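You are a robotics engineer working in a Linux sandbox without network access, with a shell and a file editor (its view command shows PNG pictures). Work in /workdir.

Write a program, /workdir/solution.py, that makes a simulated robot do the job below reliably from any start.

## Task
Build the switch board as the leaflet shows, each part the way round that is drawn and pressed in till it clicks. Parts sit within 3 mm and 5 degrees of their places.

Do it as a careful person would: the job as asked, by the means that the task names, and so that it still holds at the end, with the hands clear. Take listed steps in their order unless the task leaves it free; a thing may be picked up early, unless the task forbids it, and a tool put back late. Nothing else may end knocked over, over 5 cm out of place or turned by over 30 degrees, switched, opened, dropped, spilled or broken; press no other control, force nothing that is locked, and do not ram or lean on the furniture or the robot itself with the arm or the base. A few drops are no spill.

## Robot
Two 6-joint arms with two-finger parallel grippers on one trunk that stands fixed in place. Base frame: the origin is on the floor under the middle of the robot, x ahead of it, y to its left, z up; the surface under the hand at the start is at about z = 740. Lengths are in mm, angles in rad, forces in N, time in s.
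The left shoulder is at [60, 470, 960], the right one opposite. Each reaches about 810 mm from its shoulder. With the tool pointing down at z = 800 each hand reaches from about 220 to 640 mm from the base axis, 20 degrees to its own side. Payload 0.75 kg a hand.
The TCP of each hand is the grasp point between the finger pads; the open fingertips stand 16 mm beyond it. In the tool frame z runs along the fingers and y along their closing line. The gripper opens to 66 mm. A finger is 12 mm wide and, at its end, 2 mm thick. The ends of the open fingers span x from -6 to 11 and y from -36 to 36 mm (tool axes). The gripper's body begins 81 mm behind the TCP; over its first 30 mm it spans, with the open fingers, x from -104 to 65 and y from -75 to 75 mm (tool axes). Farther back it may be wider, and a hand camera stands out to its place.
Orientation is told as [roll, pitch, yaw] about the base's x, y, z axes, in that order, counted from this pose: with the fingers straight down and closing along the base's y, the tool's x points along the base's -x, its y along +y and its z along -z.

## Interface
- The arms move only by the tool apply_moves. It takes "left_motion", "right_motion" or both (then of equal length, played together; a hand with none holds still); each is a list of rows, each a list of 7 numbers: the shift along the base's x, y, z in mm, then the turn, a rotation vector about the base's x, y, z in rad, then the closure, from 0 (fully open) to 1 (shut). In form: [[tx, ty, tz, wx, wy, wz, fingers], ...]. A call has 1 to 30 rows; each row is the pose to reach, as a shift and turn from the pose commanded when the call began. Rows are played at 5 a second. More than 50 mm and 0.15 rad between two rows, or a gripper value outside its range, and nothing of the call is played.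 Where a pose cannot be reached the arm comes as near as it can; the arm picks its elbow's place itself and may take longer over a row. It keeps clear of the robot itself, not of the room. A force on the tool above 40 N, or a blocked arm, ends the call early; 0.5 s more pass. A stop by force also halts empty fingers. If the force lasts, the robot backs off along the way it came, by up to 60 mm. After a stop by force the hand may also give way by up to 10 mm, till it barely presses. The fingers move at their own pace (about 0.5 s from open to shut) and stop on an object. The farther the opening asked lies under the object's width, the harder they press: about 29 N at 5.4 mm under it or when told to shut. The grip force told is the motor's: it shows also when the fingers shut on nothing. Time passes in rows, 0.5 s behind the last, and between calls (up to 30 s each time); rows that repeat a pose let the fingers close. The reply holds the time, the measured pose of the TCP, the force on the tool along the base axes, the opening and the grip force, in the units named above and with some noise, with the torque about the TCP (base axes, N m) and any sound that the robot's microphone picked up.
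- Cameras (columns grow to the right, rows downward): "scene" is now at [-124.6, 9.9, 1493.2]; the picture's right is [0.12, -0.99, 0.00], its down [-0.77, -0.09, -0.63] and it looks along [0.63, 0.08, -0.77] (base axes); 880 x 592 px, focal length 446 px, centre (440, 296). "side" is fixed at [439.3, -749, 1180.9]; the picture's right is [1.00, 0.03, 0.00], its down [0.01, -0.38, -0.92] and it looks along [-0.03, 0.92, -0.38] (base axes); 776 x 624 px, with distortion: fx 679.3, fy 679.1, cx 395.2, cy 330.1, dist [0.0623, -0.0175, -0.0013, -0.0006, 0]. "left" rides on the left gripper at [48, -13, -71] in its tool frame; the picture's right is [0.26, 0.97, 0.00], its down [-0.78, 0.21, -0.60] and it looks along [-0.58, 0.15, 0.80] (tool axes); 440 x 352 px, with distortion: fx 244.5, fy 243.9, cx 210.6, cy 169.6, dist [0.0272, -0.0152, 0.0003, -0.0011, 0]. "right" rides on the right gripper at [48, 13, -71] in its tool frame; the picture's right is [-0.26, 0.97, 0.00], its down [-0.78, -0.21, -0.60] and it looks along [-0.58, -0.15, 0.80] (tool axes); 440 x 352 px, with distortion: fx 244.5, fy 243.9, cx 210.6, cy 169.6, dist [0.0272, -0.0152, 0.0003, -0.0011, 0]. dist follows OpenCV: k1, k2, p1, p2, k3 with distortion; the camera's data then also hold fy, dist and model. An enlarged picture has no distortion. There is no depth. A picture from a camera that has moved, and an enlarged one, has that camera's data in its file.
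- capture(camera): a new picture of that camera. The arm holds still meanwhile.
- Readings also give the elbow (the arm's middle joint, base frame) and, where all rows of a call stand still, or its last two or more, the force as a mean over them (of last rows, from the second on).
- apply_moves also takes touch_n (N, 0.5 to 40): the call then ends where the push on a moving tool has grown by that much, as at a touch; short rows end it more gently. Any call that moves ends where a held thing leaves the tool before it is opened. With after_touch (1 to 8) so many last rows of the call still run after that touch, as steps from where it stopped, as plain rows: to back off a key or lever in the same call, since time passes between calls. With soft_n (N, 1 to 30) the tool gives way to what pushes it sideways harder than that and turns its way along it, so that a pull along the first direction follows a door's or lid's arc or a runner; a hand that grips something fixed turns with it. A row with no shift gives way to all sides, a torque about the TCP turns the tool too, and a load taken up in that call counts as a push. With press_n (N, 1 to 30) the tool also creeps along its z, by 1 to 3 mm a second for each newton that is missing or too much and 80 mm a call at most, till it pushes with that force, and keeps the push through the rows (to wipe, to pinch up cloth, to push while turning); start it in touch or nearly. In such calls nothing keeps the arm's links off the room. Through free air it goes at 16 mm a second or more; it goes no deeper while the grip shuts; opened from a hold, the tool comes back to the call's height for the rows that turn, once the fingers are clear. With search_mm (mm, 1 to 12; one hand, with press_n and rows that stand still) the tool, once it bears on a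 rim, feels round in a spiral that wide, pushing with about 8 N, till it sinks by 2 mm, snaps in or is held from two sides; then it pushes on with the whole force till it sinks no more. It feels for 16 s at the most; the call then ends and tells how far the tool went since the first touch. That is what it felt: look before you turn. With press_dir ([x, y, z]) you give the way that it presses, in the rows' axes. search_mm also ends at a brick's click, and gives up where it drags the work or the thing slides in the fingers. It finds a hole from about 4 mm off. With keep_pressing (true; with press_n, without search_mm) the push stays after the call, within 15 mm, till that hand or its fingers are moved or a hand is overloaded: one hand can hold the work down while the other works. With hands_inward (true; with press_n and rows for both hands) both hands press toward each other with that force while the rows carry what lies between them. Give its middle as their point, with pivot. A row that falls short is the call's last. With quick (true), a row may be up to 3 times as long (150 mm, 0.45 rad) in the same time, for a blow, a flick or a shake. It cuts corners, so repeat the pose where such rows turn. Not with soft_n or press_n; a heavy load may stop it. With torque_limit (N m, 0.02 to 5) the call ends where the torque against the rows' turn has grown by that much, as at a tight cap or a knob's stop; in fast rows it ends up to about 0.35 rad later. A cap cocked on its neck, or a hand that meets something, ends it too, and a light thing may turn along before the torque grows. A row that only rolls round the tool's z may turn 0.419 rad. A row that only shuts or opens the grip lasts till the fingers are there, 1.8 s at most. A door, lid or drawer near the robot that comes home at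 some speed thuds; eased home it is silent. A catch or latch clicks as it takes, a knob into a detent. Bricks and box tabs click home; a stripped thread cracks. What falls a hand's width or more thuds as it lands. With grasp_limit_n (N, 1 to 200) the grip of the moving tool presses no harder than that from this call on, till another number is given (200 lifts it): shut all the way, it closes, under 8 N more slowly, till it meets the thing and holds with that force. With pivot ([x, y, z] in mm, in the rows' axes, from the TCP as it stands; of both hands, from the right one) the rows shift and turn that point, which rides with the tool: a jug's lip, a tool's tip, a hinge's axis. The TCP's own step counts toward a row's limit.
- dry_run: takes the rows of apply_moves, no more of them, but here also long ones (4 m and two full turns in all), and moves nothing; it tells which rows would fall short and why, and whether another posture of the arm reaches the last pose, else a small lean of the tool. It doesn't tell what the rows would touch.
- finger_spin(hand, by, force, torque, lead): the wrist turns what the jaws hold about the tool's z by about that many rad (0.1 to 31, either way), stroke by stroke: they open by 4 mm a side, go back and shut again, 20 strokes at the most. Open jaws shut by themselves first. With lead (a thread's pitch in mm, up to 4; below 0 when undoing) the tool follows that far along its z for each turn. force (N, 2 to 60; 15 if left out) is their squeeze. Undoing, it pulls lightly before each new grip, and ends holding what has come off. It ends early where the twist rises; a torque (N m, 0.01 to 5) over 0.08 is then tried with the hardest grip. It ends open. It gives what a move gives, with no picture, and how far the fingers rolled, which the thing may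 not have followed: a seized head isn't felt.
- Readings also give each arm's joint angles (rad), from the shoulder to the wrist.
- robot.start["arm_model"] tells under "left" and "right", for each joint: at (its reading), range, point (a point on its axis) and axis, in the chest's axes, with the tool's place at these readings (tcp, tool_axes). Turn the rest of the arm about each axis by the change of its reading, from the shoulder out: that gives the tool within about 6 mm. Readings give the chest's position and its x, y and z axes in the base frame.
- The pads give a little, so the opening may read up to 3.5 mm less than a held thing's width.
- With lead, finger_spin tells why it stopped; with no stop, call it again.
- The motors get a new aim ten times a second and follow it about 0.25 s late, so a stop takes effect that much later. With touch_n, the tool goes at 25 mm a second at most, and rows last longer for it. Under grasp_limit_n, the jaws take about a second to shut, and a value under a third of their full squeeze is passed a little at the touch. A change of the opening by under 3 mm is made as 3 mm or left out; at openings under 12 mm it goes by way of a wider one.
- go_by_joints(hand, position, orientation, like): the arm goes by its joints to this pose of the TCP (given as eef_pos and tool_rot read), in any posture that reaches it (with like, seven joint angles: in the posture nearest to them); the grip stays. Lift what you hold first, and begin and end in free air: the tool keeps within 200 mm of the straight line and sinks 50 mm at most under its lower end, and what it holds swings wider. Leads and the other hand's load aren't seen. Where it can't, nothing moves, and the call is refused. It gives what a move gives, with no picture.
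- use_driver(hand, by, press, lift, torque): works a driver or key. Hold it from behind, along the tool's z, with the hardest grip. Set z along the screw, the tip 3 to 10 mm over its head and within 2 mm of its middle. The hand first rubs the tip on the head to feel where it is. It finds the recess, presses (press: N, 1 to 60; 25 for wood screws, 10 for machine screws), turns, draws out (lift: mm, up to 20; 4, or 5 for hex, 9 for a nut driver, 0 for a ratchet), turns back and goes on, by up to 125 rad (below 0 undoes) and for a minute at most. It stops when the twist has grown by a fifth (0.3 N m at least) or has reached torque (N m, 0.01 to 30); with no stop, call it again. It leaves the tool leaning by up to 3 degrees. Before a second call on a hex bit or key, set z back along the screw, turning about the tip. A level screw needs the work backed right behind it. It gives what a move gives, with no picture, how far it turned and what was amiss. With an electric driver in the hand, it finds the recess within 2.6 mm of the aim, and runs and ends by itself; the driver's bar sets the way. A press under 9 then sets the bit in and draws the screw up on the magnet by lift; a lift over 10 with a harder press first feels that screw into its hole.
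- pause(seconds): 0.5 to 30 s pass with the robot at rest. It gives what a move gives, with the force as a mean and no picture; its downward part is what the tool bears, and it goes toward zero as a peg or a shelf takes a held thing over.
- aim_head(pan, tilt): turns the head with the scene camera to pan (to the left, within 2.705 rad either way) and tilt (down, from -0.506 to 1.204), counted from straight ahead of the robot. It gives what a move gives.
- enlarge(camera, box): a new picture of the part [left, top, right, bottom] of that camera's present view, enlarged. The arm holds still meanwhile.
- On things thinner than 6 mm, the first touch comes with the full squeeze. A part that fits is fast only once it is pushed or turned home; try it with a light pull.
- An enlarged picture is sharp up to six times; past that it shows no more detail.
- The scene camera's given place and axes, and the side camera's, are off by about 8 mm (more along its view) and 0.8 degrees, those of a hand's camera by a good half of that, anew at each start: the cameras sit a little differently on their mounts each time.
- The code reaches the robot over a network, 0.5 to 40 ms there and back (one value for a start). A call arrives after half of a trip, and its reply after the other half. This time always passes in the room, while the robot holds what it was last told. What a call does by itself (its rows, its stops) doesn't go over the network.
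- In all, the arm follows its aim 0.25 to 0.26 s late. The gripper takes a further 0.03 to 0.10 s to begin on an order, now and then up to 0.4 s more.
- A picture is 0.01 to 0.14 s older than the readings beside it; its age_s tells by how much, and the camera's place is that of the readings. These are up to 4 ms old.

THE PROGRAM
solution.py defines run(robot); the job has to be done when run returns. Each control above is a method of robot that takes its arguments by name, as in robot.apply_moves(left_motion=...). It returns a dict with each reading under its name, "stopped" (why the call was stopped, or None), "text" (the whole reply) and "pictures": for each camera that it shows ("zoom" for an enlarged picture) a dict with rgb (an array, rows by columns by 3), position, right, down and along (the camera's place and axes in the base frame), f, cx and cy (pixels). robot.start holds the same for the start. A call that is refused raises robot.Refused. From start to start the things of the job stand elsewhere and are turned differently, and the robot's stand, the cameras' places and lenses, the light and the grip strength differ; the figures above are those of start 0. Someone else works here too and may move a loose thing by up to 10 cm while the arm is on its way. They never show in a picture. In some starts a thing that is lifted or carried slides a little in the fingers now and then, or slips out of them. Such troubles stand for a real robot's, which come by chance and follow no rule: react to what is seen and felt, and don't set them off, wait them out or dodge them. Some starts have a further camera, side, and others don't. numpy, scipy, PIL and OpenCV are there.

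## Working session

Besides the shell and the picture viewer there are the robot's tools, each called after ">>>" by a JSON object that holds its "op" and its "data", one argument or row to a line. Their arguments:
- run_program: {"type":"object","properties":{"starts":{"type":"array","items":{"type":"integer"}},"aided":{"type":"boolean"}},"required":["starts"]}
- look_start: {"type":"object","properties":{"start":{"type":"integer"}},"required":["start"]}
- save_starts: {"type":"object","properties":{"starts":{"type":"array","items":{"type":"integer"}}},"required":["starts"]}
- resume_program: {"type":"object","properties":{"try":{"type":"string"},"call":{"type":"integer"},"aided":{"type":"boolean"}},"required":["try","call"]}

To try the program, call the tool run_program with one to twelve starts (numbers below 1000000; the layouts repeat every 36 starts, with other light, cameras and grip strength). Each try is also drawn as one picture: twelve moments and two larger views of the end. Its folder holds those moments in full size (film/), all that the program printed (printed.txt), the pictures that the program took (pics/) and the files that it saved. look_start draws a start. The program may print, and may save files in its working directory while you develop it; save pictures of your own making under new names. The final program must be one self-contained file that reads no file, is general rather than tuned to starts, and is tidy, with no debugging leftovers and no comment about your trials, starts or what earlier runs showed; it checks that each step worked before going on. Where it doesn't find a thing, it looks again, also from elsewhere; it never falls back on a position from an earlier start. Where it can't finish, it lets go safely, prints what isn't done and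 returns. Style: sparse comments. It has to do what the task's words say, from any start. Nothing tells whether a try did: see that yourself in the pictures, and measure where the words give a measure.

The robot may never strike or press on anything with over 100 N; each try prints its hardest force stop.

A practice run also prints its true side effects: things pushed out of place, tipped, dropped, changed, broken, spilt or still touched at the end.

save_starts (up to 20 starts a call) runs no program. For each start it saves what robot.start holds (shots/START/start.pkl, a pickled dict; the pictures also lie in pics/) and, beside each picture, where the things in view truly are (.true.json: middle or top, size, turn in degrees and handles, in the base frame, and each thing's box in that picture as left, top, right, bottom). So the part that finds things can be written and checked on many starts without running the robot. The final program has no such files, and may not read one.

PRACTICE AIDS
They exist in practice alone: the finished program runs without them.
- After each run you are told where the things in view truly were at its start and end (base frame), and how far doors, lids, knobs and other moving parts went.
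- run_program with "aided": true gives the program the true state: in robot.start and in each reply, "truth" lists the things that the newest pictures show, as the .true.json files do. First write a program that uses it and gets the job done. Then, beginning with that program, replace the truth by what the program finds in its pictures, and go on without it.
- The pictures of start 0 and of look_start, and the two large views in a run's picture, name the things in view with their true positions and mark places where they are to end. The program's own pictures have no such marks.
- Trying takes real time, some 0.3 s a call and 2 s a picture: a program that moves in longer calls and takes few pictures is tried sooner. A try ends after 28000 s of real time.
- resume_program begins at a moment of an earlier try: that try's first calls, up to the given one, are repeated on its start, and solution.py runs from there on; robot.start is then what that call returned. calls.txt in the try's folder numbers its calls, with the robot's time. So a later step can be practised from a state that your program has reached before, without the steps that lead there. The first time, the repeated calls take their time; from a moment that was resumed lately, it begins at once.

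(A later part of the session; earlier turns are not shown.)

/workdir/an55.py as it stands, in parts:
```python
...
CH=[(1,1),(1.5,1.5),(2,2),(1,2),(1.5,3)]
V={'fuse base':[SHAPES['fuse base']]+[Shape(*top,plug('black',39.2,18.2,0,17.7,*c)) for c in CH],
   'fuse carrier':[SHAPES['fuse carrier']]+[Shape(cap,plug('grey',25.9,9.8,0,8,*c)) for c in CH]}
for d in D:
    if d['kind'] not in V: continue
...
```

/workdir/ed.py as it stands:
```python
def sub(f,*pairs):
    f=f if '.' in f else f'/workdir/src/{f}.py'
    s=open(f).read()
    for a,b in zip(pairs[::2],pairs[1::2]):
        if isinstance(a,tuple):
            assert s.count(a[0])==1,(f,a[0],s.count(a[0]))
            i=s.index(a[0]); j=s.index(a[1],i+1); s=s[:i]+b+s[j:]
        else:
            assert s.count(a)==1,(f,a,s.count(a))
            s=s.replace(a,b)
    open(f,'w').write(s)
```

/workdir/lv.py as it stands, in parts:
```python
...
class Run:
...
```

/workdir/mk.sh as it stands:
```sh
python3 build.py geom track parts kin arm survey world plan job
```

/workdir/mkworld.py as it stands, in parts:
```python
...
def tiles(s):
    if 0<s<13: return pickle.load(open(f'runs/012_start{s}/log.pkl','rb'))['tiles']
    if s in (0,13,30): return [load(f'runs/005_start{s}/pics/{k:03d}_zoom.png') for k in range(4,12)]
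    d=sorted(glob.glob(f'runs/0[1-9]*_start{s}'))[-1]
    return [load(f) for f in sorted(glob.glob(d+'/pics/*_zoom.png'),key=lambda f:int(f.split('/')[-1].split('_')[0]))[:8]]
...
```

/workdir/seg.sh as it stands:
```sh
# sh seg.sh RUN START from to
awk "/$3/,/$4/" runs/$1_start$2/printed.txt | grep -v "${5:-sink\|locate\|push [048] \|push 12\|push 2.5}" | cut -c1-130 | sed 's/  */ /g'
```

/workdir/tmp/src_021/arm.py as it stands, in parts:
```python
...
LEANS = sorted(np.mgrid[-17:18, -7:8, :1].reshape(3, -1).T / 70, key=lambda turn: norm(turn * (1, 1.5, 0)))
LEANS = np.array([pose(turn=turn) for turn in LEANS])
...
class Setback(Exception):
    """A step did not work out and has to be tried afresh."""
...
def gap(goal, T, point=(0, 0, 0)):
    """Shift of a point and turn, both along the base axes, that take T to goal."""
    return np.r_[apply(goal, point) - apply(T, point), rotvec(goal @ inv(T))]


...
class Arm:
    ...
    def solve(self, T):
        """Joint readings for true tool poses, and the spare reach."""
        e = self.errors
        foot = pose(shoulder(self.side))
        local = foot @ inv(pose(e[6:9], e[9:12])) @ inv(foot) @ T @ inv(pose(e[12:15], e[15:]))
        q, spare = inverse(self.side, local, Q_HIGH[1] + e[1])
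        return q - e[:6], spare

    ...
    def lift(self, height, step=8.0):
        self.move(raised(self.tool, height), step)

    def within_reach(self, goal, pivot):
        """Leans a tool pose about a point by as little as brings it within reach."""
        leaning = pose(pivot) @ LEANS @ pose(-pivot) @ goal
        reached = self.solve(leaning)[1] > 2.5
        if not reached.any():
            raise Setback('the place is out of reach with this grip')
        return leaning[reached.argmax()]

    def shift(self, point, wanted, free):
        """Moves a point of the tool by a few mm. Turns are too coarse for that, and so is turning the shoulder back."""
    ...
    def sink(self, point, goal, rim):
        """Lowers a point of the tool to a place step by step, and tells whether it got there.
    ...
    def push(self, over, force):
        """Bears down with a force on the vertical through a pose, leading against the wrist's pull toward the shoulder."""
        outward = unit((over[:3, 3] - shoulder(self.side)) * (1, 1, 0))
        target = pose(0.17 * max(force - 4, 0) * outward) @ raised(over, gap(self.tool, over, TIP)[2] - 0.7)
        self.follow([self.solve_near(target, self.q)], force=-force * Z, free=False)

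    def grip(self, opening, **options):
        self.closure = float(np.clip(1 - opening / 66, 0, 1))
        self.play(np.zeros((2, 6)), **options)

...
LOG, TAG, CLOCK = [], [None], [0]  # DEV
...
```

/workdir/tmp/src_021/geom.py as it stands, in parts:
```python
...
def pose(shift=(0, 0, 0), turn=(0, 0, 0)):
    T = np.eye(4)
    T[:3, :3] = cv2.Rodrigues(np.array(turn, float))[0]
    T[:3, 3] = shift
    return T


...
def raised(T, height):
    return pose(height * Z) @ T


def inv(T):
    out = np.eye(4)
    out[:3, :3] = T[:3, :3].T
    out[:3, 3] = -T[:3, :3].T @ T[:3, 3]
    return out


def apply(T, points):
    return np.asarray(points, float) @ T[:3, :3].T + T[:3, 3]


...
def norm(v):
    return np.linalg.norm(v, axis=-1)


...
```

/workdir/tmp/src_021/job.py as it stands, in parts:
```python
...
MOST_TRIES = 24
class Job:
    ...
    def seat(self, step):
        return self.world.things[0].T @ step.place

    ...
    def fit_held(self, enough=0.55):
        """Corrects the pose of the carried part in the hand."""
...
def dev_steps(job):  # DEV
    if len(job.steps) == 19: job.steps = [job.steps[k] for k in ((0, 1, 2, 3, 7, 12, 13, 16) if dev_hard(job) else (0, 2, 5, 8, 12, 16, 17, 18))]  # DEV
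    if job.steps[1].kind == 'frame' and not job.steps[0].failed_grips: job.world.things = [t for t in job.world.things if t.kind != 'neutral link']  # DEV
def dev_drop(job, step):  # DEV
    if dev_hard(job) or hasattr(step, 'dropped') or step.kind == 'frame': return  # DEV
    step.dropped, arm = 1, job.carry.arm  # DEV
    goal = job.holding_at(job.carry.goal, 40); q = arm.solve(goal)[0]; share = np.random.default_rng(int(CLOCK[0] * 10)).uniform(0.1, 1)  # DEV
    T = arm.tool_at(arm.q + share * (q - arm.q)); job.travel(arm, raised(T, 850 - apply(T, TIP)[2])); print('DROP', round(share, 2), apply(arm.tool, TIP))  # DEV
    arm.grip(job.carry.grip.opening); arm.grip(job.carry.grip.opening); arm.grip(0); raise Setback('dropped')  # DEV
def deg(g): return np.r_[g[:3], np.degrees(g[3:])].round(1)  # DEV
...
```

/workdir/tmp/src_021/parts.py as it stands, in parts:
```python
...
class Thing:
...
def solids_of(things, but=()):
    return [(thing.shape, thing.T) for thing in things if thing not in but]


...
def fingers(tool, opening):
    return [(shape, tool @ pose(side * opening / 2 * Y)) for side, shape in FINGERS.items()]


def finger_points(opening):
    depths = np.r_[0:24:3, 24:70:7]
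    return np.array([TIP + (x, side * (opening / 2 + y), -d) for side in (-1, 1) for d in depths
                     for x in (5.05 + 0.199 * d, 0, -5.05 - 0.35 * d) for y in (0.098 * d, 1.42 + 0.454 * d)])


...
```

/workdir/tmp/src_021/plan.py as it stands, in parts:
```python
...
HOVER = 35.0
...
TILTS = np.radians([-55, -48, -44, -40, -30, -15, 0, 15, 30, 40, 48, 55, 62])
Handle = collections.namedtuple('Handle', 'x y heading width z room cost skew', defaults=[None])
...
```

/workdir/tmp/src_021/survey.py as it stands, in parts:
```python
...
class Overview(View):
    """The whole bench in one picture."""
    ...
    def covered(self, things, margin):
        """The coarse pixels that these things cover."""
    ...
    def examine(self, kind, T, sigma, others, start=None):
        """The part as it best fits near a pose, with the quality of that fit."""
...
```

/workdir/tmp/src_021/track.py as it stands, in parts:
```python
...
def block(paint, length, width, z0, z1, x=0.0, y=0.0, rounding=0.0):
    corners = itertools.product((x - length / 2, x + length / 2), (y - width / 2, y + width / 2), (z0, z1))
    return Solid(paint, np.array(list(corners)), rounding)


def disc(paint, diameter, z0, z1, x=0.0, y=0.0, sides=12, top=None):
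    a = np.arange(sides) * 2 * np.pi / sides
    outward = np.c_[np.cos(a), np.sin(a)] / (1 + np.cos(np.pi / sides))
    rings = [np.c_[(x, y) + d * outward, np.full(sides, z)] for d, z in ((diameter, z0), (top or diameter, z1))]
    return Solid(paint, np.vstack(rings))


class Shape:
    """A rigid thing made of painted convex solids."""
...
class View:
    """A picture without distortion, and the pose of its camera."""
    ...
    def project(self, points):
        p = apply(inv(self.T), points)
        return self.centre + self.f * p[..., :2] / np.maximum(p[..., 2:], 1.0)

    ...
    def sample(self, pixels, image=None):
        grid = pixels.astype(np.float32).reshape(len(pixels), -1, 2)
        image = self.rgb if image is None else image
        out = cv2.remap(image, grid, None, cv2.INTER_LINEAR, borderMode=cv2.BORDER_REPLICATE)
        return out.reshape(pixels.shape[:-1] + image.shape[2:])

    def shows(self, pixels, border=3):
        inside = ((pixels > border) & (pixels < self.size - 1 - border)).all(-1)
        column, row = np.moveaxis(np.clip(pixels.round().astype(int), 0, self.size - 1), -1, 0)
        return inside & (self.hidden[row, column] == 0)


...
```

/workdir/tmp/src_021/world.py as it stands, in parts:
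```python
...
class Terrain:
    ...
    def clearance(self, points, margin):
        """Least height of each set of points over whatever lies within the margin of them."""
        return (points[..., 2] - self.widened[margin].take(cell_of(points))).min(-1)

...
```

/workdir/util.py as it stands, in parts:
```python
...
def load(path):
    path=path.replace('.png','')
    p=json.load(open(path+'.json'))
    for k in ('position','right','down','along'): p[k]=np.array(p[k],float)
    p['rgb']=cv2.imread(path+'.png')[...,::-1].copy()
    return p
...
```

```bash
cd /workdir && export OMP_NUM_THREADS=1 OPENBLAS_NUM_THREADS=1 && cat > e1.py <<'EOF'
from ed import sub
sub('arm',
("LEANS = sorted(np.mgrid", "FIRST_DOUBT = "),
'''LEANS = np.mgrid[-17:18, -7:8, :1].reshape(3, -1).T / 70
LEANING = np.array([pose(turn=turn) for turn in LEANS])
''',
("    def within_reach(self, goal, pivot):", "    def shift(self"),
'''    def within_reach(self, goal, pivot, ease=0):
        """Leans a tool pose about a point by as little as brings it within reach, if it can with some mm of ease."""
        leaning = pose(pivot) @ LEANING @ pose(-pivot) @ goal
        spare = self.solve(leaning)[1]
        if spare.max() <= 2.5:
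            raise Setback('the place is out of reach with this grip')
        costs = np.hypot(norm(LEANS * (100, 150, 0)), np.maximum(ease - spare, 0))
        return leaning[np.where(spare > 2.5, costs, np.inf).argmin()]

''')
sub('plan',
"Handle(0, 0, across, length, z, max(width / 2 - 9, 0), 0.1 * (length > width + 5))]",
"Handle(0, 0, across, length, z, max(width / 2 - 9, 0), 0.1 * (length > width + 5) + 0.5 * ('fuse' in kind))]")
sub('job',
("        arm, point = self.carry.arm, place[:3, 3]\n", "    def lowest_hold"),
'''        carry, point = self.carry, place[:3, 3]
        lowest = carry.arm.within_reach(place @ inv(carry.held), point, 0 if carry.thing.large else 11)
        return carry.arm.within_reach(raised(lowest, height), point + height * Z)

''',
'''        arm.grip(carry.grip.opening)
        arm.lift(HOVER)
''',
'''        for opening in (carry.grip.opening, carry.grip.width + 6, carry.grip.width + 3.5):
            if carry.terrain.clearance(apply(arm.tool, finger_points(opening)), 0) > 0:
                break
        print('  let go', round(opening - carry.grip.width, 1))  # DEV
        arm.grip(opening)
        arm.lift(HOVER)
''',
("            arrived = arm.sink(carry.held[:3, 3], goal, seat[2, 3] + step.entry)\n", "            self.fit_held(0.25 if"),
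'''            arrived = self.feel_in(goal, seat[2, 3] + step.entry)
''',
"    def insert(self, step):",
'''    def feel_in(self, goal, rim):
        """Lowers the carried part into an opening, with light pushes where it sticks, and tells whether it arrived."""
        arm, point = self.carry.arm, self.carry.held[:3, 3]
        try:
            arrived = arm.sink(point, goal, rim)
            for force in (2.5, 4.5, 0):
                if not arrived:
                    before = arm.tool
                    arm.push(before, force)
                    print('  push', force, (apply(arm.tool, point) - goal).round(1))  # DEV
                    arrived = gap(before, arm.tool)[2] > 1.2 and arm.sink(point, goal, np.inf)
            return arrived
        except Setback:
            print('STOP in feel')  # DEV
            arm.grip(0)
            return False

    def insert(self, step):''',
"            if highest < max(step.entry - 1.5, low + 1.5) and norm(there[:2, 3]) < 3:",
"            centred = norm(there[:2, 3]) < 3 + max(step.entry - 3 - highest, 0) / 2\n            if centred and highest < max(step.entry - 1.5, low + 1.5):",
"SEARCH_PATTERN = [(0, 0), (0, 0), (1.3, 0), (-1.3, 0), (0, 1.3), (0, -1.3)]",
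"SEARCH_PATTERN = [(0, 0), (0, 0), (-1.4, 0), (1.4, 0), (-2.6, 0), (2.6, 0), (0, 1.3), (0, -1.3)]",
"        dev_drop(self, step)  # DEV\n", "",
"        dev_steps(self)  # DEV\n", "",
"        waiting = [step for step in waiting if step.tries < MOST_TRIES or step.kind == 'frame']  # DEV\n", "",
"            if CLOCK[0] > step.began + 500 and step.kind != 'frame': step.tries = 99; continue  # DEV\n", "",
"                if 'in sight' in str(setback) or 'no grip' in str(setback): step.tries += 10  # DEV\n", "",
("def dev_hard(job)", "def deg(g)"), "",
"DEV_TIME = 1350", "DEV_TIME = 3200")
EOF
python3 e1.py && grep -n "sideways" src/job.py && sh seg.sh 020 31 'STEP fuse base' 'STEP neon' | head -50
```

```text
272:            sideways = unit(arm.tool[:3, 1] * (1, 1, 0))
274:            goal = seat[:3, 3] + along * np.cross(sideways, Z) + across * sideways + low * Z
STEP fuse base [ 45. -56.2]
CARRY fuse base right cost 6.21 w 22 tilt 0 tip [ 0. 0. 21.] spare 83,83 stage [382. -58.] t 1178.7
 fit fuse base 0.57 [-0.9 0.7 1.1 0.1 -0.1 0. ]
 at grip [ 0.5 1. 0.3 0.5 -0.7 -0.1]
 opening 20.6 of 21.8
 held 0.7 [-0.5 -0.1 -0. 0.4 -0.2 -0. ] open 20.6
 set down [ 0.3 -0.9 -0.9 0.2 0.5 0. ]
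CARRY fuse base left cost 5.20 w 50 tilt 55 tip [ 2. -4. 25.] spare 52,5 FINAL t 1217.6
 fit fuse base 0.78 [ 0.6 -0.1 0.2 -0.1 -0.1 -0. ]
 at grip [-0.5 0.5 -0.6 0.1 -0. 0.3]
 opening 48.5 of 49.5
 held 0.47 [ 0.7 0.4 -1.8 -0.3 0.1 -0.5] open 48.5
 board 0.7 468 [ 0.4 -0.5 -0.3 -0. -0. 0. ]
 push 4.5 [ 0.7 -1.3 18.4 -0.8 -0.5 0.2]
 held 0.58 [-0.4 0. -0.2 0.1 0.8 -0.3] open 48.5
 there (0, 0) [ 1.7 -3.3 18. -0.1 -0.1 -0.3] low 9.9 False
 board 0.64 596 [ 0.6 -0.8 -0.3 -0.1 -0.1 -0.1]
 push 4.5 [-0.7 1. 17.7 -0.7 -1.1 0. ]
 held 0.63 [-0.5 0. -0.2 0.1 -0.5 -0.3] open 48.5
 there (0, 0) [-0.7 0.8 17.1 -1.8 -1.6 -0.1] low 10.3 False
 board 0.72 455 [ 0.2 -0.2 0.1 0. 0.2 0.1]
 push 4.5 [-3.9 -0.8 18.1 -1. -0.5 -0.9]
 held 0.57 [-0.6 0.1 -0.2 0.1 0.5 -0.5] open 48.5
 there (1.3, 0) [-4.5 -0.6 17.2 -0.3 0.5 -0.7] low 10.2 False
 board 0.58 495 [ 0.4 -0.8 -0.2 -0.1 -0. -0.1]
 push 4.5 [-0.7 1.3 17.2 -0.6 -0.5 0.5]
 held 0.58 [-1. 0. -0.3 0.4 0.6 -0.4] open 48.7
 there (-1.3, 0) [-1. 1.2 16.7 -0.8 -0.4 0. ] low 10.3 False
 board 0.62 552 [ 0.6 -0.5 -0.3 0. -0. -0. ]
 push 4.5 [ 0.3 0.1 9.8 -0. 0.4 -0.3]
 held 0.61 [-0.9 0. -0.7 -0. 0.2 -0.5] open 48.7
 there (0, 1.3) [-0.2 0.5 9.1 -0.3 0.1 0. ] low 10.7 True
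 press left tilt 48 spare 18
 fit fuse base 0.82 [ 0.3 -0.2 -1. 0. 0.1 -0.2]
 push 15 [-2.6 4.1 0.5 1.6 1. 0.2] [ 6.1 -4.9 21.2]
 push 18 [-3.1 3.9 0.6 2. 0.8 0.1] [ 14.5 -11.6 23.8]
SETBACK stopped in row 3 (left hand): the force on the tool passed its limit at 40 N (the readings are from after the stop); the c
survey: missing [] box [606. 96.]
 press left tilt 48 spare 21
 fit fuse base 0.64 [0.5 0.8 0.8 1.5 0.2 0.3]
 heard: snap
STEP neon [ 45. -78.8]
```

```bash
cd /workdir && export OMP_NUM_THREADS=1 OPENBLAS_NUM_THREADS=1 && python3 - <<'EOF'
from ed import sub
sub('plan',"0.5 * ('fuse' in kind)","0.5 * (kind == 'fuse base')")
sub('an55.py',("V={'fuse base'","for d in D"),'''def car(w,pw,z0=.7,c0=7.35,c1=19.3,r=1.5): return Shape(block('orange', 32, w, c0, c1, rounding=r), block('grey', 25.9, pw, z0, 8))
def knob(d,t,h=13.7): return Shape(disc('knob', d, 0, h, sides=24, top=t), disc('mark', 7, -0.1, 1))
V={'fuse carrier':[car(14,9.8),car(13.8,9.6),car(13.6,9.5),car(13.8,9.6,1),car(13.8,9.6,1,7.35,19.1),car(14,9.4,1)],
 'knob':[knob(29.35,28.6),knob(29.7,29),knob(30,29.3),knob(30,29.3,14),knob(30,28.6)]}
''')
EOF
python3 an55.py | sort -k3,3 -s
```

```text
020_start31 168 fuse carrier 13 54 2 [-3.73 -1.2  -1.39 -1.39 -1.78 -2.36 -1.5 ] [0.6  0.6  0.62 0.48 0.39 0.49]
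020_start32 145 fuse carrier 13 55 1 [-1.86 -0.95 -0.97 -0.9  -0.97 -0.87 -1.01] [0.37 0.35 0.34 0.34 0.35 0.34]
020_start33 133 fuse carrier 13 55 1 [-1.9  -0.5  -1.   -1.1  -1.67 -1.65 -1.8 ] [0.49 0.39 0.4  0.37 0.35 0.34]
020_start34 150 fuse carrier 13 48 1 [-1.5  -0.65 -1.15 -1.15 -1.74 -1.4  -1.15] [0.59 0.5  0.51 0.47 0.47 0.44]
020_start35 166 fuse carrier 13 48 1 [-1.12 -0.01  0.08 -0.21  0.34  0.54 -0.33] [0.54 0.45 0.41 0.34 0.36 0.32]
021_start49 88 fuse carrier 13 55 1 [-2.42 -2.   -2.1  -1.98 -1.99 -2.06 -2.02] [0.25 0.24 0.24 0.2  0.2  0.19]
021_start50 79 fuse carrier 13 55 3 [-2.53 -1.98 -1.89 -2.09 -2.15 -1.94 -2.45] [0.54 0.45 0.46 0.33 0.35 0.38]
021_start60 75 fuse carrier 13 55 1 [-0.3   0.17  0.51  0.19  0.42  0.73  0.43] [0.56 0.49 0.47 0.35 0.35 0.31]
020_start31 176 knob 28 31 1 [2.67 2.53 2.05 1.68 1.1  1.83] [0.5  0.46 0.42 0.47 0.49]
020_start32 151 knob 28 39 1 [-1.19  0.65  0.01 -0.53 -1.1  -0.37] [0.7  0.63 0.55 0.69 0.63]
020_start34 156 knob 28 29 1 [0.81 2.12 1.49 0.97 0.57 1.21] [0.59 0.53 0.48 0.56 0.55]
020_start35 172 knob 28 30 1 [ 0.61  1.4   0.79  0.29 -0.14  0.53] [0.73 0.66 0.6  0.71 0.69]
```

```bash
cd /workdir && cat an47.py an48.py an49.py an50.py; python3 brief.py 021 38 41 42 44 | cut -c1-330
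```

```text
from lv import *
R=Run(sys.argv[1]); ims=[]
ks=[e['k'] for e in R.looks if 'around' in e['notes']][:10]
for k in ks:
    n=R.looks[k]['notes']['around']; tiles=[load(R.looks[j]['file']) for j in range(k-3,k+1)]
    v=Overview(tiles,n['tool']@n['mount']@inv(View(tiles[0]).told))
    im=v.small.astype(np.uint8).copy(); im2=im.copy(); im2[v.bare]=(255,200,255); ims.append(cv2.addWeighted(im,.75,im2,.25,0))
montage(ims,2,'tmp/m.png')
from lv import *
ims=[]
for name in sys.argv[1:]:
    R=Run(name); n=0
    for e in R.looks:
        r=e['notes'].get('refit')
        if r and tilt_of(r['prior'])>.1 and e['tag']=='pick' and n<5:
            n+=1; v,tool=R.fix(e['k']); im=R.overlay(e['k'],1); im=draw(v,[(SHAPES[r['kind']],r['prior'])],[],1,(0,255,255),im); cv2.putText(im,f"{name[-2:]} {r['kind']} {r['score']:.2f} t{e['time']:.0f}",(60,25),0,.6,(255,255,0),2); ims.append(im)
montage(ims,4,'tmp/m.png')
from lv import *
np.set_printoptions(precision=2)
S={}; C={}
for name in sys.argv[1:]:
    R=Run(name)
    for e in R.looks:
        r=e['notes'].get('refit')
        if r and SHAPES[r['kind']].radius<60:
            v,tool=R.fix(e['k']); g=np.clip(200/np.percentile(v.rgb[::4,::4],98),1,1.7); v.rgb*=g; v.light=np.ones((200,200,3))*.9; v.resembles=Overview.resembles
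            oth=[(SHAPES[a],T) for a,T,f in r['things'] if not np.allclose(T,r['prior'])]
            c=Overview.colour_match(v,SHAPES[r['kind']],r['T'],oth)
            if tilt_of(r['prior'])>.1 and e['tag']=='pick': print(name[-2:],e['k'],r['kind'],round(r['score'],2),round(c,2))
            elif r['score']>.3:
                S.setdefault(r['kind'],[]).append((r['score'],c))
                u,w=np.meshgrid(np.arange(2,440,3),np.arange(2,352,3)); px=np.c_[u.ravel(),w.ravel()]; px=px[v.shows(px)]; _,p,n,o=cast([(SHAPES[r['kind']],r['T'])]+oth,v.T[:3,3],v.rays(px))
                for k in set(p[o==0]):
                    m=(o==0)&(p==k)
                    if m.sum()>15: C.setdefault(PAINTS[k],[]).append(np.median(tone(v.rgb[px[m,1],px[m,0]])-tone(shaded(p[m],n[m])),0))
for k,a in S.items(): print(k,len(a),np.percentile(a,[0,10,50],axis=0).T.ravel())
for k,a in C.items(): print(k,len(a),np.mean(a,0),np.std(a,0))
from lv import *
np.set_printoptions(precision=2)
D=[]
for f in glob.glob('runs/02[01]_*/log.pkl'):
    for e in pickle.load(open(f,'rb')):
        if 'shift' in e and e['free']:
            d=e['got']-e['expected']; D.append((e['q'][2],e['q'][1],e['aim'][1],norm(d[:2]),abs(d[2]),norm(e['force'][:2]),np.abs(e['q'][3]),e['q'][4]))
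D=np.array(D)
for col,bins in ((0,[.4,.55,.6,.65,.7,.75,.8,.9,1,1.2,1.6,3]),(1,[0,.8,.9,1,1.05,1.1,1.13,1.16,1.19,1.23]),(6,[0,.3,.6,.8,1,1.3,3]),(7,[0,.3,.45,.6,.8,1,1.3,3])):
  print(col)
  for a,b in zip(bins,bins[1:]):
    m=(D[:,col]>=a)&(D[:,col]<b)
    if m.any(): print(a,m.sum(),'xy',np.percentile(D[m,3],[50,90]),'z',np.percentile(D[m,4],[50,90,98]),'F',np.percentile(D[m,5],[50,98]))
== 38 !around left 380 420 missing ['neutral link'] !around left 300 200 missing ['neutral link'] !around left 460 180 missing ['neutral link'] !around left 580 220 missing ['neutral link'] !around left 560 420 missing ['neutral link'] !around right 380 420 missing ['neutral link'] !around right 300 200 missing ['neutral link'] 
492 frame L w11 t48 s66,29 |z5. |z3.1 P40 snap30
587 regulator L w44 t40 s257,35 !DROP 0.8 [466.3 52.3 850.4] !SETBACK dropped
629 regulator L w44 t48 s134,36 !lies [438.2 49.8 758.1 -111.9 9.5 131.1] |z7.4 P30 snap18
722 switch L w22 t30 s119,56 !DROP 0.88 [492.9 58.6 847.5] !SETBACK dropped
764 switch L w50 t55 s55,94 stage !lies [420.1 43.4 754.4 50.6 78.6 92.8] !SETBACK the fingers did not get round the switch !no way [422.7 43.5 750.8 51.8 80.2 91.7] False
806 switch L w44 t30 s44,51 |z7.2 P30 snap15
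897 fuse base R w22 t30 s90,23 !DROP 0.95 [580.2 -57.3 856.5] !SETBACK dropped
944 fuse base R w22 t-135 s29,68 stage !lies [491.6 27. 818.5 0.4 93.3 1.7]
980 fuse base R w22 t-135 s43,69 stage !lies [493.3 22.1 817.7 3. 88.6 3.4] !SETBACK the fingers missed the fuse base
1016 fuse base L w22 t135 s54,72 stage !lies [491.4 26.9 818.7 0.3 93.3 1.8]
1047 fuse base R w22 t135 s31,72 stage !lies [488.2 23.5 826.6 -3.3 104.4 9.6] !SETBACK the fuse base is not where it was
1079 fuse base L w22 t135 s54,72 stage !lies [491.5 27. 818.5 0.3 93.3 1.7]
1102 fuse base R w22 t135 s45,73 stage !lies [498. 25.8 812.9 -1.9 78.6 3.6]
1130 fuse base L w22 t135 s84,76 stage !lies [494.3 28.9 810.2 2.7 84.6 -5.5]
1159 fuse base R w22 t135 s39,78 stage !lies [487.5 27.9 803.4 1.9 90.6 3.] !no way [497.7 28.9 788.2 0.9 86.4 1.9] False !SETBACK no grip takes the fuse base to its place
1203 fuse base L w22 t135 s55,72 stage !lies [490.4 27. 819.8 0.5 93.1 1.4] !SETBACK the fingers missed the fuse base
1246 fuse base L w22 t135 s51,72 stage !lies [489.8 26.8 820.4 0.4 93. 3.1]
1274 fuse base R w22 t-135 s36,70 stage !lies [497.5 24.9 822.2 -3.7 95.2 6.4] !SETBACK the fingers missed the fuse base
1317 fuse base L w22 t135 s52,72 stage !lies [493.5 27. 816.5 0.2 93.3 1.7]
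1341 fuse carrier L w14 t-30 s49,66 stage !not done: ['neutral link', 'fuse base', 'fuse carrier', 'knob', 'cover'] 0
== 41 !around left 380 420 missing ['neutral link'] !around left 300 200 missing ['neutral link'] !around left 460 180 missing ['neutral link'] !around left 580 220 missing ['neutral link'] !around left 560 420 missing ['neutral link'] !around right 380 420 missing ['neutral link'] !around right 300 200 missing ['neutral link'] 
508 frame L w11 t-30 s128,53 |z2.9 P30 snap27
581 regulator L w44 t15 s232,53 !DROP 0.9 [465.2 90.4 851.3] !SETBACK dropped !survey: missing ['regulator'] box [500. 50.] !around left 380 420 missing ['regulator', 'neutral link'] !around left 300 200 missing ['neutral link']
660 regulator L w44 t15 s63,50 !lies [460.4 92.6 796.1 0.4 -0.1 -159.] |z8. P15 snap21
745 switch L w22 t15 s113,93 !DROP 0.42 [380. 45.8 845.6] !SETBACK dropped
782 switch L w44 t15 s55,90 |z6.3 P15 snap15
860 fuse base R w22 t48 s91,35 !DROP 0.26 [367.7 -154.4 847.8] !SETBACK dropped
898 fuse base R w44 t62 s14,32 !lies [381.3 -104.1 748.6 22.9 106.9 119.2] !SETBACK the fuse base is not where it was
931 fuse base R w44 t62 s13,32 !lies [381.4 -104.1 748.5 22.9 106.9 119.2] (held 0.67 [0.8, -0.5, -2.9, 2.1, -1.4, 0.1]) |z18.2 |z18.5 |z18.9 |z7. P40 snap15
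1074 fuse carrier R w14 t40 s44,27 !DROP 0.88 [519. 16.8 856.1] !SETBACK dropped !no way [567.4 -151.8 739. -4.3 28.7 -177.3] False !SETBACK no grip takes the fuse carrier to its place !survey: missing ['fuse carrier'] box [500. 50.]
1118 knob R w29 t30 s134,50 !DROP 0.85 [461.1 6.3 851.7] !SETBACK dropped !survey: missing ['fuse carrier'] box [500. 50.] !no way [494.2 8.3 763.9 -45.5 -76. 119.3] False !SETBACK no grip takes the knob to its place !no way [576.4 -158.8 741.4 -10.6 3.1 -0.7] False !SETBACK no grip takes the fuse carrier to its place !survey: m
1369 knob L w29 t-55 s54,77 !lies [444.8 -51.8 810.7 -94.7 -1.9 0.4] !SETBACK the knob is not where it was !not done: ['neutral link', 'fuse carrier', 'knob', 'cover'] 0
== 42 !around left 380 420 missing ['neutral link'] !around left 300 200 missing ['neutral link'] !around left 460 180 missing ['neutral link'] !around left 580 220 missing ['neutral link'] !around left 560 420 missing ['neutral link'] !around right 380 420 missing ['neutral link'] !around right 300 200 missing ['neutral link'] 
491 frame L w11 t-30 s43,33 |z3.7 P30 snap27
566 regulator L w44 t15 s289,51 !DROP 0.51 [479.7 316.8 850.2] !SETBACK dropped
604 regulator L w44 t15 s165,44 |z7.6 P15 snap18
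682 switch L w22 t15 s84,88 !DROP 0.78 [473.5 141.4 849.8] !SETBACK dropped
723 switch L w44 t15 s73,76 |z6.3 P15 snap12
800 fuse base L w22 t48 s78,23 !DROP 0.2 [399.3 -50.5 847.7] !SETBACK dropped !no way [364.6 -9.3 753.4 81.3 32.9 35.2] False !SETBACK no grip takes the fuse base to its place !no way [364.9 -9.3 753.1 81.2 32.9 35.2] False !SETBACK no grip takes the fuse base to its place
864 fuse base L w22 t-135 s126,114 stage !lies [490.2 127.5 825.1 -167.8 -0.2 3.2] !SETBACK the fingers missed the fuse base !survey: missing ['fuse base'] box [551. 99.]
911 fuse carrier L w14 t0 s227,156 stage
952 fuse carrier L w14 t55 s61,23 !DROP 0.73 [596.7 144.6 851.9] !SETBACK dropped !survey: missing ['fuse base'] box [551. 99.]
985 fuse carrier R w32 t30 s44,65 stage !lies [513.4 -109.8 749.5 -6. 7.6 -0.8]
1012 fuse carrier R w32~ t30 s38,85 stage !lies [524.4 -110.9 751.5 -8.5 -0.1 -0.2] !SETBACK the fingers missed the fuse carrier
1035 fuse carrier R w32 t48 s65,47 stage !lies [513.2 -109.8 749.2 -6. 8.4 -0.9] !no way [521.2 -101.1 743.3 7.3 0.4 0.3] False !SETBACK no grip takes the fuse carrier to its place !survey: missing ['fuse carrier'] box [551. 99.]
1070 knob R w29 t48 s219,32 !DROP 0.67 [410.9 19.3 849.8] !SETBACK dropped !survey: missing ['fuse carrier'] box [551. 99.] !no way [417. 28. 754.5 58.2 121. 93.] False !SETBACK no grip takes the knob to its place !survey: missing ['fuse carrier'] box [551. 99.] !no way [417.3 28. 754.4 58.1 121.8 93.9] False !SETBACK no grip ta
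1345 cover R w19 t-30 s140,34 !DROP 0.49 [519.4 -116.7 852.9] !SETBACK dropped !not done: ['neutral link', 'fuse base', 'fuse carrier', 'knob', 'cover'] 0
== 44 !around left 380 420 missing ['neutral link'] !around left 300 200 missing ['neutral link'] !around left 460 180 missing ['neutral link'] !around left 580 220 missing ['neutral link'] !around left 560 420 missing ['neutral link'] !around right 380 420 missing ['neutral link'] !around right 300 200 missing ['neutral link'] 
490 frame L w11 t0 s20,34 |z3.1 P15 P15 snap24
593 regulator L w44 t15 s184,100 !DROP 0.68 [528.9 356.6 852.5] !SETBACK dropped
637 regulator L w44 t30 s40,159 !lies [520.3 364.3 761.9 -28.1 61.7 38.3] !SETBACK the regulator is not where it was
664 regulator L w44 t55 s105,131 !lies [520.1 364.1 762.9 29. 74.6 118.4] !SETBACK the regulator is not where it was !survey: missing ['regulator'] box [558. 183.] !around left 380 420 missing ['regulator', 'neutral link'] !around left 300 200 missing ['regulator', 'neutral link'] !around left 460 180 missing ['regulator', 'neut
910 regulator L w44 t30 s38,159 !lies [521. 362.6 762.3 -29.8 60.5 27.3] !SETBACK the regulator is not where it was
936 regulator L w44 t55 s106,131 !lies [519.9 364.1 763.1 28.9 74.4 118.1] !SETBACK the regulator is not where it was !survey: missing ['regulator'] box [558. 183.] !around left 380 420 missing ['regulator', 'neutral link'] !around left 300 200 missing ['regulator', 'neutral link'] !around left 460 180 missing ['regulator', 'neu
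1193 switch L w22 t15 s172,148 !DROP 0.15 [387.7 223.6 846.] !SETBACK dropped
1246 switch L w44 t62 s135,135 !lies [410. 257. 748.7 83.6 -1.7 -1.7] !SETBACK the switch is not where it was
1283 switch L w44 t48 s110,143 !lies [338.3 209.3 750.1 83.7 -4.3 -4.9] (held 0.66 [-1.2, 0.1, 4.0, -0.4, -0.6, 0.2]) |z16.4 |z8.1 !not done: ['neutral link', 'regulator', 'switch', 'fuse base', 'fuse carrie
```

```bash
cd /workdir && export OMP_NUM_THREADS=1 OPENBLAS_NUM_THREADS=1 && python3 - <<'EOF'
from ed import sub
sub('parts',"disc('knob', 29.35, 0, 13.7, sides=24, top=28.6)","disc('knob', 30, 0, 14, sides=24, top=29.3)")
sub('plan',"Handle(0, 0, 0, 29, 3.5, 0, 0, 0)","Handle(0, 0, 0, 29.5, 3.5, 0, 0, 0)")
EOF
cat > an56.py <<'EOF'
from lv import *
np.set_printoptions(precision=2)
for name in sys.argv[1:]:
    R=Run(name); ks=[e['k'] for e in R.looks if 'around' in e['notes']][:7]; Q=[]
    for k in ks:
        n=R.looks[k]['notes']['around']; tiles=[load(R.looks[j]['file']) for j in range(k-3,k+1)]
        v=Overview(tiles,n['tool']@n['mount']@inv(View(tiles[0]).told)); L=v.light.copy()
        th=[Thing(a,T) for a,T,f in n['things']]
        for t in th:
            px=v.project(apply(t.T,t.shape.corners))
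            if not t.large and v.shows(px).all() and v.sample(px).reshape(-1,3).any(1).all() and not v.covered(fingers(n['tool'],66),1)[tuple((px[:,::-1]//4).astype(int).T)].any():
                q=[]
                for light in (L,L.mean(-1,keepdims=True)+0*L,0*L+.7,0*L+.9,np.sqrt(L*.8)):
                    v.light=light; q.append(v.examine(t.kind,t.T,(4,4,4,.15,.15,.15),solids_of(th,[t])).quality)
                Q.append(q)
        print(np.median(L[v.bare],0),end=' ')
    print('\n',name,len(Q),np.percentile(Q,[10,50],axis=0))
EOF
python3 an56.py 021_start38 021_start41 021_start42 021_start44
```

```text
[1.14 1.04 1.05] [1.01 0.94 0.95] [0.9  0.85 0.85] [0.97 0.91 0.93] [1.08 0.99 1.01] [0.91 0.9  0.9 ] [0.99 0.95 0.96] 
 021_start38 29 [[0.29 0.29 0.27 0.29 0.3 ]
 [0.51 0.49 0.43 0.49 0.51]]
[1.03 1.   1.04] [1.04 1.02 1.05] [0.99 0.94 0.94] [1.07 1.05 1.06] [1.04 1.02 1.06] [1.   0.97 0.95] [1.07 1.01 0.97] 
 021_start41 23 [[0.32 0.31 0.27 0.32 0.33]
 [0.51 0.51 0.4  0.5  0.51]]
[1.04 1.02 1.1 ] [1.15 1.13 1.21] [0.96 0.96 1.  ] [0.98 0.97 1.03] [1.02 1.01 1.07] [1.1  1.03 1.03] [1.18 1.09 1.09] 
 021_start42 26 [[0.33 0.33 0.28 0.32 0.32]
 [0.55 0.53 0.42 0.52 0.53]]
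[1.05 1.05 1.13] [0.96 0.96 0.99] [0.88 0.87 0.9 ] [0.94 0.93 0.96] [1.01 1.02 1.08] [0.83 0.81 0.82] [0.93 0.89 0.9 ] 
 021_start44 26 [[0.37 0.37 0.34 0.37 0.38]
 [0.54 0.53 0.43 0.52 0.52]]
```

```bash
cd /workdir && export OMP_NUM_THREADS=1 OPENBLAS_NUM_THREADS=1 && sed -i 's/Q.append(q)/Q.append(q); K.setdefault(t.kind,[]).append(q)/; s/^for name in/K={}\nfor name in/; s/print(np.median(L\[v.bare\],0),end=.*/pass/' an56.py && echo "for k,q in K.items(): print(k,len(q),np.median(q,0))" >> an56.py && python3 an56.py 021_start38 021_start41 021_start42 021_start44 | tail -12; grep -h "found" runs/021_start42/printed.txt | head -8
```

```text
 021_start44 26 [[0.37 0.37 0.34 0.37 0.38]
 [0.54 0.53 0.43 0.52 0.52]]
regulator 6 [0.56 0.53 0.41 0.52 0.54]
switch 32 [0.52 0.52 0.43 0.52 0.52]
earth link 10 [0.22 0.23 0.23 0.24 0.24]
fuse carrier 9 [0.6  0.61 0.5  0.59 0.62]
aerial outlet 7 [0.42 0.42 0.37 0.41 0.43]
neon 12 [0.59 0.58 0.49 0.58 0.58]
fuse base 4 [0.34 0.34 0.34 0.34 0.34]
outlet 11 [0.55 0.55 0.43 0.54 0.54]
bell push 8 [0.41 0.42 0.36 0.41 0.41]
knob 5 [0.48 0.44 0.33 0.43 0.43]
  found [('neutral link', np.float64(0.19), [324.0, 225.0, 757.0], 0)]
  found [('neutral link', np.float64(0.23), [323.0, 221.0, 751.0], 0)]
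  found [('neutral link', np.float64(0.16), [323.0, 216.0, 756.0], 11)]
  found []
  found []
  found []
  found []
  found []
```

```bash
cd /workdir && export OMP_NUM_THREADS=1 OPENBLAS_NUM_THREADS=1 && python3 - <<'EOF'
from ed import sub
sub('world',"if thing.quality > least]","if thing.quality > least * (0.6 if 'link' in thing.kind else 1)]")
sub('plan',"        from_below = [] if by_corners or shape.radius > 60 else np.radians([-135, 135])","        when_fallen = [] if by_corners or shape.radius > 60 else np.radians([-135, -90, 90, 135])",
"[*TILTS, *from_below]","[*TILTS, *when_fallen]",
"0.5 < abs(tilt) < 2 and","0.5 < abs(tilt) < 1.2 and",
"+ 0.25 * tilt ** 2\n","+ 0.25 * tilt ** 2 + (abs(tilt) > 1.2)\n")
sub('job',"(0.5 if thing.large and thing.upright else 0.25)","(0.2 if not thing.upright else 0.5 if thing.large else 0.25)")
EOF
sh mk.sh && cat fake.py | head -70 && (time python3 fake.py 3 1 2>&1 | tail -5)
```

```text
"""crude kinematic stand-in for code-path tests"""
from sv1 import *
from job import *
import job as J
class Fake:
    class Refused(Exception): pass
    def __init__(s,n):
        w=pickle.load(open(f'tmp/w{n}.pkl','rb')); [setattr(t,'shape',SHAPES[t.kind]) for t in w.things]; s.n=n; s.things=w.things; s.t=0; s.surveys=0; s.w=w
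        s.q={k:inverse(k,hand((330,-130*SIDES[k],1000),0,0),1.22)[0] for k in SIDES}; s.aim={k:q-Arm.give(s.arm(k),q)[0] for k,q in s.q.items()}; s.open={k:66. for k in SIDES}; s.held=None
        s.start=s.reply(); s.start['pictures']={k:s.render(s.cam(k),244,(440,352),(220,176)) for k in SIDES}; s.snapped=[s.things[0]]; s.hook=None
    def arm(s,k): a=Arm.__new__(Arm); a.side=k; return a
    def cam(s,k):
        M=np.eye(4); g=-SIDES[k]; M[:3,:3]=Rotation.from_matrix(np.c_[(.26*g,.97,0),(-.78,.21*g,-.6),(-.58,.15*g,.8)]).as_matrix(); M[:3,3]=(48,-13*g,-71); return forward(k,s.q[k])@M
    def reply(s,text='',stopped=None):
        r=dict(stopped=stopped,text=text,time_s=round(s.t,1))
        for k in SIDES:
            T=forward(k,s.q[k]); r[k+'_joint angles']=np.insert(s.q[k],2,0); r[k+'_eef_pos']=T[:3,3]; r[k+'_tool_rot']=Rotation.from_matrix((T@inv(DOWN))[:3,:3]).as_euler('xyz'); r[k+'_opening']=s.open[k]; r[k+'_contact_force']=[0,0,0]; r[k+'_grip_force']=0
        return r
    def render(s,T,f,size,c):
        p=dict(rgb=np.zeros((size[1],size[0],3),np.uint8),f=f,cx=c[0],cy=c[1],right=T[:3,0],down=T[:3,1],along=T[:3,2],position=T[:3,3]); v=View(p)
        im=np.tile(COLOURS[0].astype(np.uint8),(size[1]*2,size[0]*2,1)); zb=np.zeros(im.shape[:2],np.float32)
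        for sh,P in solids_of(s.things)+[x for k in SIDES for x in fingers(forward(k,s.q[k]),s.open[k])]:
            C=inv(T)@P
            for i,sol in enumerate(sh.solids):
                pc=apply(C,sol)
                if pc[:,2].min()<3: continue
                px=(v.project(apply(P,sol))+.5)*2-.5
                for j in range(sh.first[i],np.r_[sh.first,len(sh.planes)][i+1]):
                    n=C[:3,:3]@sh.planes[j,:3]; on=np.abs(sol@sh.planes[j,:3]+sh.planes[j,3])<.01; d=n@pc[on][0]
                    if d>-1e-3: continue
                    lo=np.clip(px[on].min(0).astype(int),0,np.array(size)*2); hi=np.clip(px[on].max(0).astype(int)+2,0,np.array(size)*2)
                    if (hi<=lo).any(): continue
                    u,w=np.meshgrid(*(np.arange(a,b,dtype=np.float32) for a,b in zip(lo,hi)),sparse=True); h=cv2.convexHull(np.float32(px[on]))[:,0]; m=True
                    for a,b in zip(h,np.roll(h,-1,0)): m=m&((b[0]-a[0])*(w-a[1])-(b[1]-a[1])*(u-a[0])>=0)
                    iz=(n[0]*((u+.5)/2-c[0])/f+n[1]*((w+.5)/2-c[1])/f+n[2])/d; Zb=zb[lo[1]:hi[1],lo[0]:hi[0]]; m=m&(iz>Zb); Zb[m]=iz[m]
                    im[lo[1]:hi[1],lo[0]:hi[0]][m]=shaded(sh.paints[[j]],(P[:3,:3]@sh.planes[j,:3])[None])[0]
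        p['rgb']=cv2.resize(im,size,interpolation=cv2.INTER_AREA); return p
    def head(s): T=np.eye(4); c,n=np.cos(.9),np.sin(.9); T[:3]=np.c_[(0,-1,0),(-n,0,-c),(c,0,-n),(-125,0,1493)]; return T
    def aim_head(s,**k): return s.reply()
    def capture(s,camera): return dict(s.reply(),pictures=dict(scene=s.render(s.head(),446,(880,592),(440,296))))
    def enlarge(s,camera,box):
        T,f,size,c=(s.head(),446,(880,592),(440,296)) if camera=='scene' else (s.cam(camera),244,(440,352),(220,176)); k=size[0]/(box[2]-box[0])
        return dict(s.reply(),pictures=dict(zoom=s.render(T,f*k,size,((c[0]-box[0])*k,(c[1]-box[1])*k))))
    def apply_moves(s,left_motion=None,right_motion=None,**o):
        k='left' if left_motion else 'right'; rows=np.array(left_motion or right_motion); O=forward(k,s.aim[k]); a=s.arm(k); a.errors=np.zeros(18); text=''; assert len(rows)<=30
        for r in rows:
            T=pose(turn=r[3:6])@O; T[:3,3]=O[:3,3]+r[:3]; s.aim[k]=a.solve_near(T,s.aim[k]); sag,sl=a.give(s.aim[k]); sag,sl=a.give(s.aim[k]+sag); q=np.clip(s.q[k],s.aim[k]+sag-sl,s.aim[k]+sag+sl); s.t+=.2
            T=forward(k,q); P=apply(T,np.vstack([finger_points(s.open[k]),HAND_POINTS])); hit=[(t,t.shape.distance(apply(inv(t.T),P)).min()) for t in s.things if not(s.held and s.held[0] is t)]; t,d=min(hit,key=lambda h:h[1])
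            if TAG[0]=='press' and apply(T,TIP)[2]<apply(forward(k,s.q[k]),TIP)[2] and len(rows)<8 and (d<-.8 or s.touch):
                s.touch=s.touch or t
                if apply(T,TIP)[2]<apply(forward(k,s.q[k]),TIP)[2]-15 and s.touch not in s.snapped: s.snapped.append(s.touch); s.touch.T=raised(s.touch.T,-2); text='heard: snap'
            else:
                s.q[k]=q; s.touch=None
                if d<-1.3: print('!!! HIT',t.kind,round(d,1),TAG[0])
            if s.held and s.held[2]==k: s.held[0].T=T@s.held[1]
            want=66*(1-r[6])
            if s.held and s.held[2]==k:
                if want>s.open[k]:
                    t=s.held[0]; s.held=None; s.open[k]=want
                    for st in STEPS:
                        S=s.things[0].T@st.place; D=inv(S)@t.T
                        if st.kind==t.kind and norm(D[:2,3])<3: t.T=S@flat(0,0,2,yaw_of(D))
            else:
                was=s.open[k]+.1; s.open[k]=want
                if want==0 and 'grasp_limit_n' in o:
                    L=TIP+np.array([(x,y,-1) for x in(-5,0,5) for y in np.arange(-was/2,was/2,.25)])
                    for t in s.things:
                        ins=t.shape.distance(apply(inv(t.T)@T,L))<0
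                        if ins.any(): s.open[k]=np.ptp(L[ins,1])-1; s.held=(t,pose(-(L[ins,1].max()+L[ins,1].min())/2*Y)@inv(T)@t.T,k)
            if s.hook and s.hook(s,k): return s.reply('heard: thud','the held thing left the tool')
  push 8 [-0.  -0.   2.5  0.   0.   0. ] [0 0 0]
                                                                                                                                                                                                                                                                                                                                                                                                                                                                                                                                                                                                                                                                                                                                                                                                                                                                                                                                                                                                                                                                                                                                                                                                                                                                                                                                                                                                                                                                                                                                                                                                                                                                                                                                                                                                                                                                                                                                                                                                                                                                                                                                                                                                    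                                                                                                                                                                                                                                                                                                                                                                                                                                                                                                                                                                                                                                                                                                                                                                                                                                                                                                                                                                                                                                                                                                                            
MB 288 cpu 234 t 1193.0
not done: [] 0
1193.000000000089
real	3m56.035s
user	3m54.070s
sys	0m1.269s
```

```bash
cd /workdir && rm -rf tmp/src_022 && cp -r src tmp/src_022 && df -h /workdir | tail -1
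```

```text
/dev/vda        252G  5.6G   76G   7% /
```

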